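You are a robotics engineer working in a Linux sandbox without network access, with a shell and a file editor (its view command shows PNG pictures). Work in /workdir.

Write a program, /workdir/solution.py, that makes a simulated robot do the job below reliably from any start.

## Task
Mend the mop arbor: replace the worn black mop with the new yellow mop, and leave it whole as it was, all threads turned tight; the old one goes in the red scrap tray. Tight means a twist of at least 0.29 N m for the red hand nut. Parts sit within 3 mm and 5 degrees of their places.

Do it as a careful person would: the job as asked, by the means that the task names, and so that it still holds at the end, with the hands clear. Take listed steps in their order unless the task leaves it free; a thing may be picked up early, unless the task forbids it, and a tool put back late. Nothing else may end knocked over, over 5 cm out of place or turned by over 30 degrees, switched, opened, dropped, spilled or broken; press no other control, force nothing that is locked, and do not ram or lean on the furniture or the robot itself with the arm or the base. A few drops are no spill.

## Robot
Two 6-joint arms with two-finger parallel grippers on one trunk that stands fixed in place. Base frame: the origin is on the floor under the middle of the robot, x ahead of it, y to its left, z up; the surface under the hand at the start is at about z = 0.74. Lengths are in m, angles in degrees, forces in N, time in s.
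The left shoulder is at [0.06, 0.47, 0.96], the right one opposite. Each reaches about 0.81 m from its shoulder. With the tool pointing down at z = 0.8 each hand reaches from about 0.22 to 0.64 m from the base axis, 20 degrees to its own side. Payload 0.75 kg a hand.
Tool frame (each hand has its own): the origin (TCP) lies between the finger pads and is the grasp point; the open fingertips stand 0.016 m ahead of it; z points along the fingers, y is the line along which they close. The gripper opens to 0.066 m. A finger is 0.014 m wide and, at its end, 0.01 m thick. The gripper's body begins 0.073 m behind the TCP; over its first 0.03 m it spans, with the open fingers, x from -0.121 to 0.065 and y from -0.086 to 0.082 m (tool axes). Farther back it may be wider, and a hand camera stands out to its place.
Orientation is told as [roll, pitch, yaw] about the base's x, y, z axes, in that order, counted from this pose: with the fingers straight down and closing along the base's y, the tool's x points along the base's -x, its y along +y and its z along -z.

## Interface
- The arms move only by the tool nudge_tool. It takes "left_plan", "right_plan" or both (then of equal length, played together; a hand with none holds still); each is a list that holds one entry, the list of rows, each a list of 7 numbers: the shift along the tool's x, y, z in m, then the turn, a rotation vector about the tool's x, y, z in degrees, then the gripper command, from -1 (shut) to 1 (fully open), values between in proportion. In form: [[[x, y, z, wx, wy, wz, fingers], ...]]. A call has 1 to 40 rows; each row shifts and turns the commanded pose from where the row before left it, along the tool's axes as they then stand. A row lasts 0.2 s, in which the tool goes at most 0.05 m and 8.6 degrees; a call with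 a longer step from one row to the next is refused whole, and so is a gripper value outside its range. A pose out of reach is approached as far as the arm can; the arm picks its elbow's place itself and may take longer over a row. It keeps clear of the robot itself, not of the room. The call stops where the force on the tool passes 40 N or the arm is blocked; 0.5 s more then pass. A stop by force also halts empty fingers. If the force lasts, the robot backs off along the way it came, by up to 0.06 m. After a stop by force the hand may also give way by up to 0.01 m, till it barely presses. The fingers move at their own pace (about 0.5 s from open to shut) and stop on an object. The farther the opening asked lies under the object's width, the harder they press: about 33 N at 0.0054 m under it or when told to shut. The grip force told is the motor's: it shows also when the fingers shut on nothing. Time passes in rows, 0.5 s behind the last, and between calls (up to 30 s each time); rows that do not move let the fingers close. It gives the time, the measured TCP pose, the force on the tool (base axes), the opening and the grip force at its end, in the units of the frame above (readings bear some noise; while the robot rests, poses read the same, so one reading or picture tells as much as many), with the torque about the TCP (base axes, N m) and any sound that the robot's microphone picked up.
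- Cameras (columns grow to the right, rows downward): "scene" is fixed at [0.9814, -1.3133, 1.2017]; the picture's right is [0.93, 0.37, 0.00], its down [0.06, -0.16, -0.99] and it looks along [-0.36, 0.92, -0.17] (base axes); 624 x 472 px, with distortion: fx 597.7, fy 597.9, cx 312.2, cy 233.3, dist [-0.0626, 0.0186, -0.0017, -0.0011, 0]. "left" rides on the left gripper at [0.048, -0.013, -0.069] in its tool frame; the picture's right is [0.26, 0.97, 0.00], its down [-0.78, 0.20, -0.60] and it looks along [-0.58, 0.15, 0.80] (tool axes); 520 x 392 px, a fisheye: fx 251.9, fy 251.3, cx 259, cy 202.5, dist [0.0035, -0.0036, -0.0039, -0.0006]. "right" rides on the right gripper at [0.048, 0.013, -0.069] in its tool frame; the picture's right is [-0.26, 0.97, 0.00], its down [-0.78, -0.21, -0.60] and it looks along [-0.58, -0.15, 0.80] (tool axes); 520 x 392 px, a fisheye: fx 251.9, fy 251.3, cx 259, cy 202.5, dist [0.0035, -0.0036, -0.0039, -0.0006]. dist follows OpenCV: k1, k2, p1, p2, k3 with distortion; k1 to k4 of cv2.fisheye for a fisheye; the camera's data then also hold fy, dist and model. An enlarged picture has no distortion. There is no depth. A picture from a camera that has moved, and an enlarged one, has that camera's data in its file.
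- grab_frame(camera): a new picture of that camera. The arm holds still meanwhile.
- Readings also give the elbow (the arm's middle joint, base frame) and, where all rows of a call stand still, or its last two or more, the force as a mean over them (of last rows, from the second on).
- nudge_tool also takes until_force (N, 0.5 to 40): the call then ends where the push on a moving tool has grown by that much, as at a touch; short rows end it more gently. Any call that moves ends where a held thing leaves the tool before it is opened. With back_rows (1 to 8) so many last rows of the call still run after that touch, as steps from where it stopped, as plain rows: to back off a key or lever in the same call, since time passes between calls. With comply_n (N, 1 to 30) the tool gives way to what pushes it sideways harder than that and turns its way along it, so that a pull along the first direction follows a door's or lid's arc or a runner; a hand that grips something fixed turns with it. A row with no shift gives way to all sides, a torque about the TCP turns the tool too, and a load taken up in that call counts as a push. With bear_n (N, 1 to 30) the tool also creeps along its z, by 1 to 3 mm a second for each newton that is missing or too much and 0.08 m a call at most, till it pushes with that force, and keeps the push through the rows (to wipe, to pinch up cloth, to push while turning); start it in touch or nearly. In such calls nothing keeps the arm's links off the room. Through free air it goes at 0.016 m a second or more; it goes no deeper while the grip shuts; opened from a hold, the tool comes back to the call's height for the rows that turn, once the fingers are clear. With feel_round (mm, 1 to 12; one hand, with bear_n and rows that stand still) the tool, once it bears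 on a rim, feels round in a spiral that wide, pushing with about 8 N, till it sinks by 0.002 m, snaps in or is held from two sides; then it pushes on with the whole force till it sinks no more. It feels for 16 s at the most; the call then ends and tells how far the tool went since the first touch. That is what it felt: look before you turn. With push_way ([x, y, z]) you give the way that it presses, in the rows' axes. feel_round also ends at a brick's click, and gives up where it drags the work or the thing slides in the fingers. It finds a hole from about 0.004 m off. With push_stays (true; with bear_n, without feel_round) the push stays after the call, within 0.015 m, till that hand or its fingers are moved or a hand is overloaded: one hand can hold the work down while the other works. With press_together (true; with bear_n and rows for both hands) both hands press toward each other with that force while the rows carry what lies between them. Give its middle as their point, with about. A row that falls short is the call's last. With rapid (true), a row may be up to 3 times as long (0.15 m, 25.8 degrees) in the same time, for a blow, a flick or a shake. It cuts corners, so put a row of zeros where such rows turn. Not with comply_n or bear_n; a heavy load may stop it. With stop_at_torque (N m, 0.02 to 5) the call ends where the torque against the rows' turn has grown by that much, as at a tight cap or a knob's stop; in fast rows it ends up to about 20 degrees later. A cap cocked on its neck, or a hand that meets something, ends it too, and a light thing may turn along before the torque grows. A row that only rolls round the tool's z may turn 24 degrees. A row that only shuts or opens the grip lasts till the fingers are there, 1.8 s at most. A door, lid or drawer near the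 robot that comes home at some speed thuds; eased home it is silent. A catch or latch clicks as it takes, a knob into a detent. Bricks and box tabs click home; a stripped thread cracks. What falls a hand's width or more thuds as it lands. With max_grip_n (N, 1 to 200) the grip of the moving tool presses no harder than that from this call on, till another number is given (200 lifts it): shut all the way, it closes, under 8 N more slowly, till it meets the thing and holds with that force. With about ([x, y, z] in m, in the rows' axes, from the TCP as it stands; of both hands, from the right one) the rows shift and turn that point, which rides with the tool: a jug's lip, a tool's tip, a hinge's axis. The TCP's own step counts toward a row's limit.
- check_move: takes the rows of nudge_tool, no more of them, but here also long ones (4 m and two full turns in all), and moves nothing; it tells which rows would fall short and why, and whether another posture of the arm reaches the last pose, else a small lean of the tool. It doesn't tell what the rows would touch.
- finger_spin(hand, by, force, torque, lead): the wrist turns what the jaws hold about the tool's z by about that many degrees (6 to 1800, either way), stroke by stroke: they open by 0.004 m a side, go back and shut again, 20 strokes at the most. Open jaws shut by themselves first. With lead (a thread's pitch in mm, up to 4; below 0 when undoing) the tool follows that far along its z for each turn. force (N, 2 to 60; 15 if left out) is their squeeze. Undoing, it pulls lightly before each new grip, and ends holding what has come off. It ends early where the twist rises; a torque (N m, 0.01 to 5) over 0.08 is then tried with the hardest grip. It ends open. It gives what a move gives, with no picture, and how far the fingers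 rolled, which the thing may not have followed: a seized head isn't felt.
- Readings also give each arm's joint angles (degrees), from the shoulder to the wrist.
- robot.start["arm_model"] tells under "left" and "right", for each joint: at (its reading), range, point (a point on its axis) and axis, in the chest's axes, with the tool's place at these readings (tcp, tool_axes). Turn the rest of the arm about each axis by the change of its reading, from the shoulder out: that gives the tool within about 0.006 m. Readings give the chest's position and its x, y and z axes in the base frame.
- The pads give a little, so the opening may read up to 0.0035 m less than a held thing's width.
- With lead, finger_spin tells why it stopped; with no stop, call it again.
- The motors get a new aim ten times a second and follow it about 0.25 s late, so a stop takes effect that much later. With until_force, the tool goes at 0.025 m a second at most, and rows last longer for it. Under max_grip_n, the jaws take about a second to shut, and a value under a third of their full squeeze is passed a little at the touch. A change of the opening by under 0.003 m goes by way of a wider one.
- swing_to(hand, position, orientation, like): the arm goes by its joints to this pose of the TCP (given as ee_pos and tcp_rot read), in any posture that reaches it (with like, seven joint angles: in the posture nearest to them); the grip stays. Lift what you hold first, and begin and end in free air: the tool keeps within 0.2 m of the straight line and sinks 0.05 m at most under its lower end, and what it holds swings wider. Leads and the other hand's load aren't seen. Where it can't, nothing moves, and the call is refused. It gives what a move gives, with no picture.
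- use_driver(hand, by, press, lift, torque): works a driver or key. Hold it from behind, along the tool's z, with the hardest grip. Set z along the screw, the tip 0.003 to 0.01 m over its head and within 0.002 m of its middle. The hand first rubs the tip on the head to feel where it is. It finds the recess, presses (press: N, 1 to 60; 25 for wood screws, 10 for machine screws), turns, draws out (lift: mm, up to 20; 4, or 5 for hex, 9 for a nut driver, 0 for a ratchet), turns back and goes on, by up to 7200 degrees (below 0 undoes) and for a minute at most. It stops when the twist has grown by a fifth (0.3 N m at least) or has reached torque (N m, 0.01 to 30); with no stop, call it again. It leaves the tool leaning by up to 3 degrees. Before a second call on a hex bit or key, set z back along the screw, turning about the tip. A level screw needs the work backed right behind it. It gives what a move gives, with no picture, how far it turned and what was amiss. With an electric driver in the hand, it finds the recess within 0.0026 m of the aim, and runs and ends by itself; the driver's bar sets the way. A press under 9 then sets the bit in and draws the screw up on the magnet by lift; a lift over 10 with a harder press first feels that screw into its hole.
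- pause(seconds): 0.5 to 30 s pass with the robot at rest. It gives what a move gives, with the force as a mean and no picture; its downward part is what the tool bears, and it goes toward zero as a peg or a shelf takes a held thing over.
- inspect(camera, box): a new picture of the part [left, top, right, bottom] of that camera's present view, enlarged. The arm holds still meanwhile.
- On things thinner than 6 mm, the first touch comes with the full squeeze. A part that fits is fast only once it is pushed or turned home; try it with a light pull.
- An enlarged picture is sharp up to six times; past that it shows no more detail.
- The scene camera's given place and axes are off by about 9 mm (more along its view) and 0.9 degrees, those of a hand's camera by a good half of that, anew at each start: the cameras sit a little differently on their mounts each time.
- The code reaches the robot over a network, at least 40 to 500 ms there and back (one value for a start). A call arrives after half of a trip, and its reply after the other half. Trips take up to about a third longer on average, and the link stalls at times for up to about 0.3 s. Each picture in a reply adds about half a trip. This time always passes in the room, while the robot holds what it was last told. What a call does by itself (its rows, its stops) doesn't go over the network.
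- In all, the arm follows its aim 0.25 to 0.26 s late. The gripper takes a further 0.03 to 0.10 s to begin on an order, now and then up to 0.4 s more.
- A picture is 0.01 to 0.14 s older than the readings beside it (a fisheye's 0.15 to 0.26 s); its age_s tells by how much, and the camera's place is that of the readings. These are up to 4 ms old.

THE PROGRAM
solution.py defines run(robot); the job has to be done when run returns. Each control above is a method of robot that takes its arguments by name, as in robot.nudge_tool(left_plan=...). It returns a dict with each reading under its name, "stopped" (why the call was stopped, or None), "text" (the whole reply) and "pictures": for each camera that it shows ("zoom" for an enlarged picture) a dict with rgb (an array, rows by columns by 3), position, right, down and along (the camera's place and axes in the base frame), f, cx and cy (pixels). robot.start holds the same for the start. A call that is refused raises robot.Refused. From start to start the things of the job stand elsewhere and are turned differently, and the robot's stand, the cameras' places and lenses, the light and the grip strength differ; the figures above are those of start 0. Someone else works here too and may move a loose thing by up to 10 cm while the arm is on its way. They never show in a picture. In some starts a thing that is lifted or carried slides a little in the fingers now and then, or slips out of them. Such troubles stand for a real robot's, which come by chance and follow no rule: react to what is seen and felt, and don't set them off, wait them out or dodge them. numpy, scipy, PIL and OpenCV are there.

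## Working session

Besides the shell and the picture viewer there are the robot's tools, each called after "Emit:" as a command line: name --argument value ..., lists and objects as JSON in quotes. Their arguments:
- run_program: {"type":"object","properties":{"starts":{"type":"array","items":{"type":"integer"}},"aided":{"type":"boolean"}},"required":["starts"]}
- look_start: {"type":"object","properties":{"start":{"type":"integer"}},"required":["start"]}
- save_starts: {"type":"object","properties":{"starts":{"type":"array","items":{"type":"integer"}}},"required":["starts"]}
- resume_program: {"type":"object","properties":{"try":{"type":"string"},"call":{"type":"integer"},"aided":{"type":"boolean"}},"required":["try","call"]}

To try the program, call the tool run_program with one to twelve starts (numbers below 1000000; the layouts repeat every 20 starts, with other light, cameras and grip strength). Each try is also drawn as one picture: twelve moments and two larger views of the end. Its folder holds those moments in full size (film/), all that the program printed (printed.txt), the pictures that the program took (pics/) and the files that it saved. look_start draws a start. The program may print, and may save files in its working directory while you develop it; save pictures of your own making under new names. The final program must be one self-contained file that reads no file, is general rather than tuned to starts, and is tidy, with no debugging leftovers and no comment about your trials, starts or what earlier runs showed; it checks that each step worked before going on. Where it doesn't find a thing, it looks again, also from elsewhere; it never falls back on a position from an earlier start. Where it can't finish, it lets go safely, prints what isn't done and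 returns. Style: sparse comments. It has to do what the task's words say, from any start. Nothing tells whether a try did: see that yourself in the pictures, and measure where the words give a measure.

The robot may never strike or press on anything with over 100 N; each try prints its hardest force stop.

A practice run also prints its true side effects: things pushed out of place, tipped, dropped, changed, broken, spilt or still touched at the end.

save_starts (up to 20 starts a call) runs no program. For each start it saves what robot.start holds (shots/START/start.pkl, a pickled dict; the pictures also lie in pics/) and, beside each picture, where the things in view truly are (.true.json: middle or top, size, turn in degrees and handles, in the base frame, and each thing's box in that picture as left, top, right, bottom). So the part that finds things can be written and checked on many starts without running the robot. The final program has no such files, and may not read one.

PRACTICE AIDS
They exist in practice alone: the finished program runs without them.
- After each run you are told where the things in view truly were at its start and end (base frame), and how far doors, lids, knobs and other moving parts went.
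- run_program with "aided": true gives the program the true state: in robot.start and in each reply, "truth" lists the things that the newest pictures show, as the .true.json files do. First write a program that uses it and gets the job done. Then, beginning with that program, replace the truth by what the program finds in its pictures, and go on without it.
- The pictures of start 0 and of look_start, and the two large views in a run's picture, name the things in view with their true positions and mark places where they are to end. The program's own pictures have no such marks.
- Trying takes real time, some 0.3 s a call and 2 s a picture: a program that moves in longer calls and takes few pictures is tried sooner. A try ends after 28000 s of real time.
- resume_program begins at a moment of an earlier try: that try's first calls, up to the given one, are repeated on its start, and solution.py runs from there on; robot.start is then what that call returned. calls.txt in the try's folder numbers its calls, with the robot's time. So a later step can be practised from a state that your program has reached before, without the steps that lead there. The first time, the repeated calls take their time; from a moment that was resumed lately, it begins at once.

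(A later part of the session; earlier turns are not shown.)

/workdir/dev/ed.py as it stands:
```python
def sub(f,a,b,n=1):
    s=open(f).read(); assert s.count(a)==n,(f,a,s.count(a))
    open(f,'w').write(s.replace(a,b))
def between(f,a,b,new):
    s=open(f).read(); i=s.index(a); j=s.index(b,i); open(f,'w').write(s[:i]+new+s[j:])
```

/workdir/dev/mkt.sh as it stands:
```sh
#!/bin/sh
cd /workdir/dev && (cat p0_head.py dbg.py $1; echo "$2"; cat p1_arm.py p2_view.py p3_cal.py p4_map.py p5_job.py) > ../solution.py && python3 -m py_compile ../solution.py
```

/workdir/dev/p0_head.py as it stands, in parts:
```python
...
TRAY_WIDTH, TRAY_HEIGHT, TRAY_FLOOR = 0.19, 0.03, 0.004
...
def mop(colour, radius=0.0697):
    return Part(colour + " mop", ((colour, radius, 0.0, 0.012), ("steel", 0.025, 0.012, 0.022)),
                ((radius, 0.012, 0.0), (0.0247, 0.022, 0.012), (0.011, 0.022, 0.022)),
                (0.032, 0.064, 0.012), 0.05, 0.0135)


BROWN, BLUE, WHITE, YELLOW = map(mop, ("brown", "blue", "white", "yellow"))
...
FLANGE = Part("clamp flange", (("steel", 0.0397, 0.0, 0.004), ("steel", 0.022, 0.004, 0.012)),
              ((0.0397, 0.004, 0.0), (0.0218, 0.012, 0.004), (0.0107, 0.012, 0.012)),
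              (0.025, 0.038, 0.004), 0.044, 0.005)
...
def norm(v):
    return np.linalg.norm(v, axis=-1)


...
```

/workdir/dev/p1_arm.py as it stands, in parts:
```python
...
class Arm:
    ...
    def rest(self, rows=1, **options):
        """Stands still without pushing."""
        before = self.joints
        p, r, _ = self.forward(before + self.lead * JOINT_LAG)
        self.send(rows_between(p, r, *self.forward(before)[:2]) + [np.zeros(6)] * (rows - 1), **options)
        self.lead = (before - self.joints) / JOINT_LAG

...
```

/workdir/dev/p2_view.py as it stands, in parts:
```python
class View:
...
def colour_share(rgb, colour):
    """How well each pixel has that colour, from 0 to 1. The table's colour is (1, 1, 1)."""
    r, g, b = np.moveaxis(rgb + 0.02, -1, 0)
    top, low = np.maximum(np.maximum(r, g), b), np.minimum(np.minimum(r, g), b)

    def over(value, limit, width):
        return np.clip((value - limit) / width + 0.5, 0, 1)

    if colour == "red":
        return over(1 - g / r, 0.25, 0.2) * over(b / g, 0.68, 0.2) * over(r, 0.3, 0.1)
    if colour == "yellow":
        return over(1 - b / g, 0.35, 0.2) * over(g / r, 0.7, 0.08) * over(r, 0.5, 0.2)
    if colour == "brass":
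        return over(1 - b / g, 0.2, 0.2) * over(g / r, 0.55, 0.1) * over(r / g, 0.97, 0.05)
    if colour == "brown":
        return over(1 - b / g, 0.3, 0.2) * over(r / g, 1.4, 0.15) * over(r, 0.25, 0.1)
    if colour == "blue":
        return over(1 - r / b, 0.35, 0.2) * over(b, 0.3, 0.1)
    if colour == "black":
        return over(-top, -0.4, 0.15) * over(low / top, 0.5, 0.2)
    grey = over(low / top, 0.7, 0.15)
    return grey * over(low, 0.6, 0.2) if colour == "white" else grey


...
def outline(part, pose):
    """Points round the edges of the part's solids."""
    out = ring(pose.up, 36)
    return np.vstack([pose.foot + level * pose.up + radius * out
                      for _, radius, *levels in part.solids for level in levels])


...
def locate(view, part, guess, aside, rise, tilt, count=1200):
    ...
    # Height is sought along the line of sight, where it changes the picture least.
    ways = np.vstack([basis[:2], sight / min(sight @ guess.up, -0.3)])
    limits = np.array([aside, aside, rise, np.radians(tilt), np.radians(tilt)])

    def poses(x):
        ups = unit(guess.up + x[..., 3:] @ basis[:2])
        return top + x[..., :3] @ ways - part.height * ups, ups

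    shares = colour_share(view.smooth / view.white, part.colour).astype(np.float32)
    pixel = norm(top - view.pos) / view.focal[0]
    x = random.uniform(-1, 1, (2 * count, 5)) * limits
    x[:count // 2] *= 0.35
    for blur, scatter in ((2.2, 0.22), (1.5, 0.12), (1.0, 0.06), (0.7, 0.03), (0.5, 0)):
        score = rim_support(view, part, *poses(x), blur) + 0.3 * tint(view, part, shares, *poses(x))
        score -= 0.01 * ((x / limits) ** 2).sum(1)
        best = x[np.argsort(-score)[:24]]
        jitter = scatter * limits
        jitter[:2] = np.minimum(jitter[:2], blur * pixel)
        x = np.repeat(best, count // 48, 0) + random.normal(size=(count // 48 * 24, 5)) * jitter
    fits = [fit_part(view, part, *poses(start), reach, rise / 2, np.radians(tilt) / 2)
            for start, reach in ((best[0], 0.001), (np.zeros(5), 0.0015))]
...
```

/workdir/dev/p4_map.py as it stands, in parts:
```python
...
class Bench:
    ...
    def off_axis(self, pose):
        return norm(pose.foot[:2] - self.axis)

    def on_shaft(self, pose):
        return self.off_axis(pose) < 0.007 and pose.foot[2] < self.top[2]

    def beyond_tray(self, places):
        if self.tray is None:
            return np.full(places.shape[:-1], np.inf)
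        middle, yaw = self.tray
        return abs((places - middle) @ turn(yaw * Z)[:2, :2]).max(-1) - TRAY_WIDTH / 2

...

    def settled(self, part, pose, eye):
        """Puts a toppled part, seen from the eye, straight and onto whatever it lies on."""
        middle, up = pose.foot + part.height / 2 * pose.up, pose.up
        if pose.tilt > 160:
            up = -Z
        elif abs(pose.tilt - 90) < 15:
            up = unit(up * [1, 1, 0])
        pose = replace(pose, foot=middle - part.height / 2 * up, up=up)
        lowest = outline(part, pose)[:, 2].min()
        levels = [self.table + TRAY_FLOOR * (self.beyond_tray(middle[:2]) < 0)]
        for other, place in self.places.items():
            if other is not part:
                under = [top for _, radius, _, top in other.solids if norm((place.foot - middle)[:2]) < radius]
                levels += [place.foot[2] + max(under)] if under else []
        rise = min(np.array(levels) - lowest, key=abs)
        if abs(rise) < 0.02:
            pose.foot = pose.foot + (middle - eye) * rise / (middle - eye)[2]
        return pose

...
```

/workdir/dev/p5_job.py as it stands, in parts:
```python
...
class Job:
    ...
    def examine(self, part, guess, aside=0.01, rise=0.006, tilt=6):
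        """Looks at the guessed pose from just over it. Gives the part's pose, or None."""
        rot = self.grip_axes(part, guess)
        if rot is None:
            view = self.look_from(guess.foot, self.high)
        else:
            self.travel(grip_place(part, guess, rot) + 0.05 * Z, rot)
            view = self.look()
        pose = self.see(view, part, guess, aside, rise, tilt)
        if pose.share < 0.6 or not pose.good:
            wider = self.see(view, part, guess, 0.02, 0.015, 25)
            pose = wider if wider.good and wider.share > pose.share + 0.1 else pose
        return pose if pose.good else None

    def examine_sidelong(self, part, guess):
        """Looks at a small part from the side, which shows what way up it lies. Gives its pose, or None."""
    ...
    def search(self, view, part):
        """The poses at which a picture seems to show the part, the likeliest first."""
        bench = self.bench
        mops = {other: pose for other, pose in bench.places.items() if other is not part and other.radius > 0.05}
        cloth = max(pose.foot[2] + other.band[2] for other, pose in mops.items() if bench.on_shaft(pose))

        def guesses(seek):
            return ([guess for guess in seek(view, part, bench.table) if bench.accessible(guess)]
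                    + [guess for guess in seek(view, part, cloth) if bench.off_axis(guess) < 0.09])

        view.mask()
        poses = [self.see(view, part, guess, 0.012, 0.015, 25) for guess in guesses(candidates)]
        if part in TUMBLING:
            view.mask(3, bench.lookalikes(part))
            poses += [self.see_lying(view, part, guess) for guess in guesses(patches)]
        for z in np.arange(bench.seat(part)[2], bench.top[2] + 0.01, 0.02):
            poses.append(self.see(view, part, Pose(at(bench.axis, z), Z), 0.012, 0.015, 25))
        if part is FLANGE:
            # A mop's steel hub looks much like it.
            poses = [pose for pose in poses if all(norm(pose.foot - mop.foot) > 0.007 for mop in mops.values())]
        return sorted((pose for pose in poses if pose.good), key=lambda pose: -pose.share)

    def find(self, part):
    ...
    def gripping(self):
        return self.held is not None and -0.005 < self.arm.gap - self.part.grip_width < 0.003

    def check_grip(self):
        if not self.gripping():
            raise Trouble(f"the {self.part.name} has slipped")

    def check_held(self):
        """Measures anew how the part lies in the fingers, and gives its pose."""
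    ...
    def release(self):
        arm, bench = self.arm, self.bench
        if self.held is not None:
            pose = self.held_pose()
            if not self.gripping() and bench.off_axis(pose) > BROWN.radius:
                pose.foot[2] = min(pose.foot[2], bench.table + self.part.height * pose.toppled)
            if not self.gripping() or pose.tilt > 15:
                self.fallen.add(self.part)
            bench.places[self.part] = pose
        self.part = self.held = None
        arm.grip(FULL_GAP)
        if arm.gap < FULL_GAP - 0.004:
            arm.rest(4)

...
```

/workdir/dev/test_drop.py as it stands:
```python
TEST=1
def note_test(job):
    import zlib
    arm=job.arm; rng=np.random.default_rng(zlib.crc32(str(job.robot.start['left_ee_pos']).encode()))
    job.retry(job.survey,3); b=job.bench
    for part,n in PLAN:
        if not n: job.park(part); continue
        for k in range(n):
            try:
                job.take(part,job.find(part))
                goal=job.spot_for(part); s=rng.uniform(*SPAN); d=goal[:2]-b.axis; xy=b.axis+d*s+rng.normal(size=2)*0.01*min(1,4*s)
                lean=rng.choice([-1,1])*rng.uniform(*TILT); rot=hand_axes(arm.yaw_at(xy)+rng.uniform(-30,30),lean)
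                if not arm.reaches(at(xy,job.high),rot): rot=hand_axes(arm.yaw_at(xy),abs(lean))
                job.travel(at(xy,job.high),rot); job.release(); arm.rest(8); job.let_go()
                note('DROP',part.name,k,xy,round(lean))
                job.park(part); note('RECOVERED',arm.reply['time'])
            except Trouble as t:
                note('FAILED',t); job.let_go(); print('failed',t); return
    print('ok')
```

```bash
cd /workdir/dev; cat > /tmp/e.py <<'EOF'
from ed import *
J='p5_job.py'
sub('p2_view.py','''    grey = over(low / top, 0.7, 0.15)
    return grey * over(low, 0.6, 0.2) if colour == "white" else grey
''','''    grey, bluish = over(low / top, 0.7, 0.15), over(b / r, 1.03, 0.03)
    return grey * (1 - bluish) * over(low, 0.6, 0.2) if colour == "white" else grey * bluish
''')
sub('p2_view.py','''    shares = colour_share(view.smooth / view.white, part.colour).astype(np.float32)
''','''    shares = colour_share(view.smooth / view.white, part.colour).astype(np.float32)
    if part.colour in ("white", "steel"):
        # Glare hides the difference between the two.
        shares[view.smooth.max(2) > 250] = 0.5
''')
sub('p4_map.py','''        lowest = outline(part, pose)[:, 2].min()
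        levels = [self.table + TRAY_FLOOR * (self.beyond_tray(middle[:2]) < 0)]
        for other, place in self.places.items():
            if other is not part:
                under = [top for _, radius, _, top in other.solids if norm((place.foot - middle)[:2]) < radius]
                levels += [place.foot[2] + max(under)] if under else []
        rise = min(np.array(levels) - lowest, key=abs)
''','''        rise = min(self.levels(part, middle[:2]) - outline(part, pose)[:, 2].min(), key=abs)
''')
sub('p4_map.py','''    def settled(self, part, pose, eye):''','''    def levels(self, part, place, reach=0.0):
        """The heights of the things on which a part could lie at a place, or within reach of it."""
        levels = [self.table + TRAY_FLOOR * (self.beyond_tray(place) < 0)]
        for other, pose in self.places.items():
            tops = [top for _, radius, _, top in other.solids if norm(pose.foot[:2] - place) < radius + reach]
            if tops and other is not part:
                levels.append(pose.foot[2] + max(tops))
        if abs(self.beyond_tray(place)) < reach:
            levels.append(self.table + TRAY_HEIGHT)
        if norm(place - self.axis) < reach:
            levels.append(self.top[2])
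        return np.array(levels)

    def bears(self, part, pose):
        """Whether a pose is neither in mid-air nor under the table."""
        lowest = outline(part, pose)[:, 2].min()
        return self.table - 0.015 < lowest < self.levels(part, pose.foot[:2], part.radius).max() + 0.015

    def settled(self, part, pose, eye):''')
sub(J,'''        return pose if pose.good else None

    def examine_sidelong''','''        return pose if pose.good and self.bench.bears(part, pose) else None

    def examine_sidelong''')
sub(J,'''        if part is FLANGE:
            # A mop's steel hub looks much like it.
            poses = [pose for pose in poses if all(norm(pose.foot - mop.foot) > 0.007 for mop in mops.values())]
        return sorted((pose for pose in poses if pose.good), key=lambda pose: -pose.share)
''','''        return sorted((pose for pose in poses if pose.good and bench.bears(part, pose)), key=lambda pose: -pose.share)
''')
sub(J,'''        mops = {other: pose for other, pose in bench.places.items() if other is not part and other.radius > 0.05}
        cloth = max(pose.foot[2] + other.band[2] for other, pose in mops.items() if bench.on_shaft(pose))
''','''        cloth = bench.levels(part, bench.axis + [0.05, 0]).max()
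''')
sub(J,'''            if not self.gripping() and bench.off_axis(pose) > BROWN.radius:
                pose.foot[2] = min(pose.foot[2], bench.table + self.part.height * pose.toppled)
''','''            if not self.gripping():
                level = bench.levels(self.part, pose.foot[:2]).max()
                pose.foot[2] = min(pose.foot[2], level + self.part.height * pose.toppled)
''')
sub('test_drop.py','job.release(); arm.rest(8)','arm.fingers=1.0; arm.rest(8)')
EOF
PYTHONPATH=. python3 /tmp/e.py; cat tsum.py; cd ..; sh dev/mkt.sh test_drop.py "PLAN=[(NUT,0),(COLLAR,0),(FLANGE,3),(WHITE,3),(BLUE,2)]; SPAN=(0.0,0.12); TILT=(0,3)"
```

```text
import sys,glob,re,os
for d in sorted(glob.glob(f'/workdir/runs/{sys.argv[1]}_*'),key=lambda s:int(s.split('start')[1])):
    print('#',os.path.basename(d),end=''); tt=None
    for i,l in enumerate(open(d+'/out.txt')):
        l=l.rstrip()
        if l.startswith('DROP'): print('\n',i+1,l[5:],end=': '); tt=None
        m=re.search(r'true tilt (\d+)',l)
        if m and m.group(1)!=tt and l.startswith('  see') and ' tint 0.0' not in l: tt=m.group(1); print('t'+tt,end=' ')
        if l.startswith('TROUBLE'): print('[%d %s]'%(i+1,re.sub(r' [0-9.]+ \[.*','',l[8:]).replace('the ','').replace('hand nut','').replace('stopped in ','')[:40]),end=' ')
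        if l.startswith('placed'): print('P',end=' ')
        if l.startswith(('RECOVERED','FAILED')): print(l[:6],end=' ')
    print()
```

Emit:
run_program --starts '[0,1,2,3,4,5]' --aided true

```text
start 0: the program ran to its end; ended at 1154 s after 567 calls; force stops 0; side effects: none; picture: runs/028_start0/film.png
truly, at the start (base frame, m): brown arbor mop middle [0.347, 0.126, 0.781], turned -45.0 degrees; new yellow mop middle [0.302, 0.445, 0.751], turned -168.0 degrees; blue arbor mop middle [0.347, 0.126, 0.825], turned -45.0 degrees; white arbor mop middle [0.347, 0.126, 0.847], turned -45.0 degrees; steel clamp flange middle [0.347, 0.126, 0.864], turned -45.0 degrees; brass collar middle [0.347, 0.126, 0.876], turned -45.0 degrees; red hand nut middle [0.347, 0.126, 0.891], turned -45.0 degrees; worn black mop middle [0.347, 0.126, 0.803], turned -45.0 degrees; red scrap tray top [0.587, 0.084, 0.744], turned -45.0 degrees; red scrap tray middle [0.587, 0.084, 0.755], turned -45.0 degrees
truly, at the end (base frame, m): 
failed the clamp flange is not where it was

start 1: the program ran to its end; ended at 1126 s after 585 calls; force stops 0; side effects: none; picture: runs/028_start1/film.png
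truly, at the start (base frame, m): brown arbor mop middle [0.347, 0.126, 0.781], turned -45.0 degrees; new yellow mop middle [0.288, 0.3, 0.751], turned 120.0 degrees; blue arbor mop middle [0.347, 0.126, 0.825], turned -45.0 degrees; white arbor mop middle [0.347, 0.126, 0.847], turned -45.0 degrees; steel clamp flange middle [0.347, 0.126, 0.864], turned -45.0 degrees; brass collar middle [0.347, 0.126, 0.876], turned -45.0 degrees; red hand nut middle [0.347, 0.126, 0.891], turned -45.0 degrees; worn black mop middle [0.347, 0.126, 0.803], turned -45.0 degrees; red scrap tray top [0.587, 0.084, 0.744], turned -45.0 degrees; red scrap tray middle [0.587, 0.084, 0.755], turned -45.0 degrees
truly, at the end (base frame, m): brown arbor mop middle [0.347, 0.126, 0.781], turned -45.0 degrees; new yellow mop middle [0.288, 0.3, 0.751], turned 120.0 degrees; blue arbor mop middle [0.347, 0.126, 0.825], turned -45.0 degrees; white arbor mop middle [0.347, 0.125, 0.847], turned -45.0 degrees; steel clamp flange middle [0.366, 0.328, 0.753], turned 70.0 degrees; brass collar middle [0.531, 0.291, 0.746], turned -45.0 degrees; red hand nut middle [0.485, 0.365, 0.749], turned -106.0 degrees; worn black mop middle [0.347, 0.126, 0.803], turned -45.0 degrees; red scrap tray top [0.587, 0.084, 0.744], turned -45.0 degrees; red scrap tray middle [0.587, 0.084, 0.755], turned -45.0 degrees
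failed the hand cannot get at the clamp flange

start 2: the program ran to its end; ended at 2651 s after 1157 calls; force stops 10, the hardest at 50 N; side effects: arbor white was dropped, not set down; arbor flange was dropped, not set down; picture: runs/028_start2/film.png
truly, at the start (base frame, m): brown arbor mop middle [0.347, 0.126, 0.781], turned -45.0 degrees; new yellow mop middle [0.305, 0.416, 0.751], turned -149.0 degrees; blue arbor mop middle [0.347, 0.126, 0.825], turned -45.0 degrees; white arbor mop middle [0.347, 0.126, 0.847], turned -45.0 degrees; steel clamp flange middle [0.347, 0.126, 0.864], turned -45.0 degrees; brass collar middle [0.347, 0.126, 0.876], turned -45.0 degrees; red hand nut middle [0.347, 0.126, 0.891], turned -45.0 degrees; worn black mop middle [0.347, 0.126, 0.803], turned -45.0 degrees; red scrap tray top [0.587, 0.084, 0.744], turned -45.0 degrees; leaflet middle [0.658, 0.448, 0.873], turned -44.0 degrees; red scrap tray middle [0.587, 0.084, 0.755], turned -45.0 degrees
truly, at the end (base frame, m): brown arbor mop middle [0.347, 0.125, 0.781], turned -47.0 degrees; new yellow mop middle [0.305, 0.416, 0.751], turned -149.0 degrees; blue arbor mop middle [0.347, 0.126, 0.826], turned -49.0 degrees; white arbor mop middle [0.335, 0.25, 0.792], turned -3.0 degrees; steel clamp flange middle [0.422, 0.672, 0.746], turned 64.0 degrees; brass collar middle [0.509, 0.265, 0.746], turned -19.0 degrees; red hand nut middle [0.428, 0.3, 0.749], turned -114.0 degrees; worn black mop middle [0.347, 0.125, 0.803], turned -46.0 degrees; red scrap tray top [0.587, 0.084, 0.744], turned -45.0 degrees; red scrap tray middle [0.587, 0.084, 0.755], turned -45.0 degrees; leaflet middle [0.673, 0.439, 0.873], turned -43.0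 degrees
failed stopped in row 2 (left hand): the force on the tool passed its limit at 48 N (the readings are from after the stop); the commanded pose is now the measured one

start 3: the program ran to its end; ended at 2372 s after 1168 calls; force stops 0; side effects: none; picture: runs/028_start3/film.png
truly, at the start (base frame, m): brown arbor mop middle [0.347, 0.176, 0.781], turned -45.0 degrees; new yellow mop middle [0.316, 0.401, 0.751], turned 146.0 degrees; blue arbor mop middle [0.347, 0.176, 0.825], turned -45.0 degrees; white arbor mop middle [0.347, 0.176, 0.847], turned -45.0 degrees; steel clamp flange middle [0.347, 0.176, 0.864], turned -45.0 degrees; brass collar middle [0.347, 0.176, 0.876], turned -45.0 degrees; red hand nut middle [0.347, 0.176, 0.891], turned -45.0 degrees; worn black mop middle [0.347, 0.176, 0.803], turned -45.0 degrees; red scrap tray top [0.587, 0.134, 0.744], turned -45.0 degrees; leaflet middle [0.667, 0.497, 0.873], turned -45.0 degrees
truly, at the end (base frame, m): brown arbor mop middle [0.347, 0.176, 0.781], turned -45.0 degrees; new yellow mop middle [0.316, 0.404, 0.751], turned 145.0 degrees; blue arbor mop middle [0.347, 0.176, 0.825], turned -45.0 degrees; white arbor mop middle [0.347, 0.176, 0.847], turned -45.0 degrees; steel clamp flange middle [0.361, 0.331, 0.753], turned -39.0 degrees; brass collar middle [0.45, 0.391, 0.746], turned -40.0 degrees; red hand nut middle [0.484, 0.309, 0.749], turned -107.0 degrees; worn black mop middle [0.347, 0.176, 0.803], turned -45.0 degrees; red scrap tray top [0.587, 0.134, 0.744], turned -45.0 degrees; leaflet middle [0.667, 0.497, 0.873], turned -45.0 degrees; red scrap tray middle [0.587, 0.134, 0.755], turned -45.0 degrees
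failed the clamp flange was not found

start 4: the program ran to its end; ended at 2035 s after 908 calls; force stops 2, the hardest at 58 N; side effects: none; picture: runs/028_start4/film.png
truly, at the start (base frame, m): brown arbor mop middle [0.347, 0.176, 0.781], turned -45.0 degrees; new yellow mop middle [0.286, 0.357, 0.751], turned -11.0 degrees; blue arbor mop middle [0.347, 0.176, 0.825], turned -45.0 degrees; white arbor mop middle [0.347, 0.176, 0.847], turned -45.0 degrees; steel clamp flange middle [0.347, 0.176, 0.864], turned -45.0 degrees; brass collar middle [0.347, 0.176, 0.876], turned -45.0 degrees; red hand nut middle [0.347, 0.176, 0.891], turned -45.0 degrees; worn black mop middle [0.347, 0.176, 0.803], turned -45.0 degrees; red scrap tray top [0.587, 0.134, 0.744], turned -45.0 degrees; leaflet middle [0.637, 0.509, 0.873], turned -43.0 degrees
truly, at the end (base frame, m): brown arbor mop middle [0.347, 0.176, 0.781], turned -45.0 degrees; new yellow mop middle [0.286, 0.359, 0.751], turned -11.0 degrees; blue arbor mop middle [0.347, 0.176, 0.825], turned -45.0 degrees; white arbor mop middle [0.347, 0.175, 0.847], turned -45.0 degrees; steel clamp flange middle [0.346, 0.285, 0.748], turned 173.0 degrees; brass collar middle [0.526, 0.33, 0.746], turned -47.0 degrees; red hand nut middle [0.439, 0.347, 0.749], turned -106.0 degrees; worn black mop middle [0.347, 0.176, 0.803], turned -45.0 degrees; red scrap tray top [0.587, 0.134, 0.744], turned -45.0 degrees; red scrap tray middle [0.587, 0.134, 0.755], turned -45.0 degrees; leaflet middle [0.637, 0.509, 0.873], turned -43.0 degrees
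failed the clamp flange is not where it was

start 5: the program ran to its end; ended at 1810 s after 869 calls; force stops 0; side effects: none; picture: runs/028_start5/film.png
truly, at the start (base frame, m): brown arbor mop middle [0.347, 0.126, 0.781], turned -45.0 degrees; new yellow mop middle [0.313, 0.351, 0.751], turned -74.0 degrees; blue arbor mop middle [0.347, 0.126, 0.825], turned -45.0 degrees; white arbor mop middle [0.347, 0.126, 0.847], turned -45.0 degrees; steel clamp flange middle [0.347, 0.126, 0.864], turned -45.0 degrees; brass collar middle [0.347, 0.126, 0.876], turned -45.0 degrees; red hand nut middle [0.347, 0.126, 0.891], turned -45.0 degrees; worn black mop middle [0.347, 0.126, 0.803], turned -45.0 degrees; red scrap tray top [0.587, 0.084, 0.744], turned -45.0 degrees; leaflet middle [0.665, 0.445, 0.873], turned -44.0 degrees; red scrap tray middle [0.587, 0.084, 0.755], turned -45.0 degrees
truly, at the end (base frame, m): brown arbor mop middle [0.347, 0.125, 0.781], turned -45.0 degrees; new yellow mop middle [0.312, 0.353, 0.751], turned -74.0 degrees; blue arbor mop middle [0.347, 0.125, 0.825], turned -45.0 degrees; white arbor mop middle [0.347, 0.125, 0.847], turned -45.0 degrees; steel clamp flange middle [0.347, 0.275, 0.753], turned 56.0 degrees; brass collar middle [0.454, 0.359, 0.746], turned -40.0 degrees; red hand nut middle [0.491, 0.266, 0.749], turned -112.0 degrees; worn black mop middle [0.347, 0.125, 0.803], turned -45.0 degrees; red scrap tray top [0.587, 0.084, 0.744], turned -45.0 degrees; red scrap tray middle [0.587, 0.084, 0.755], turned -45.0 degrees; leaflet middle [0.665, 0.445, 0.873], turned -44.0 degrees
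failed the fingers did not close on the clamp flange
```

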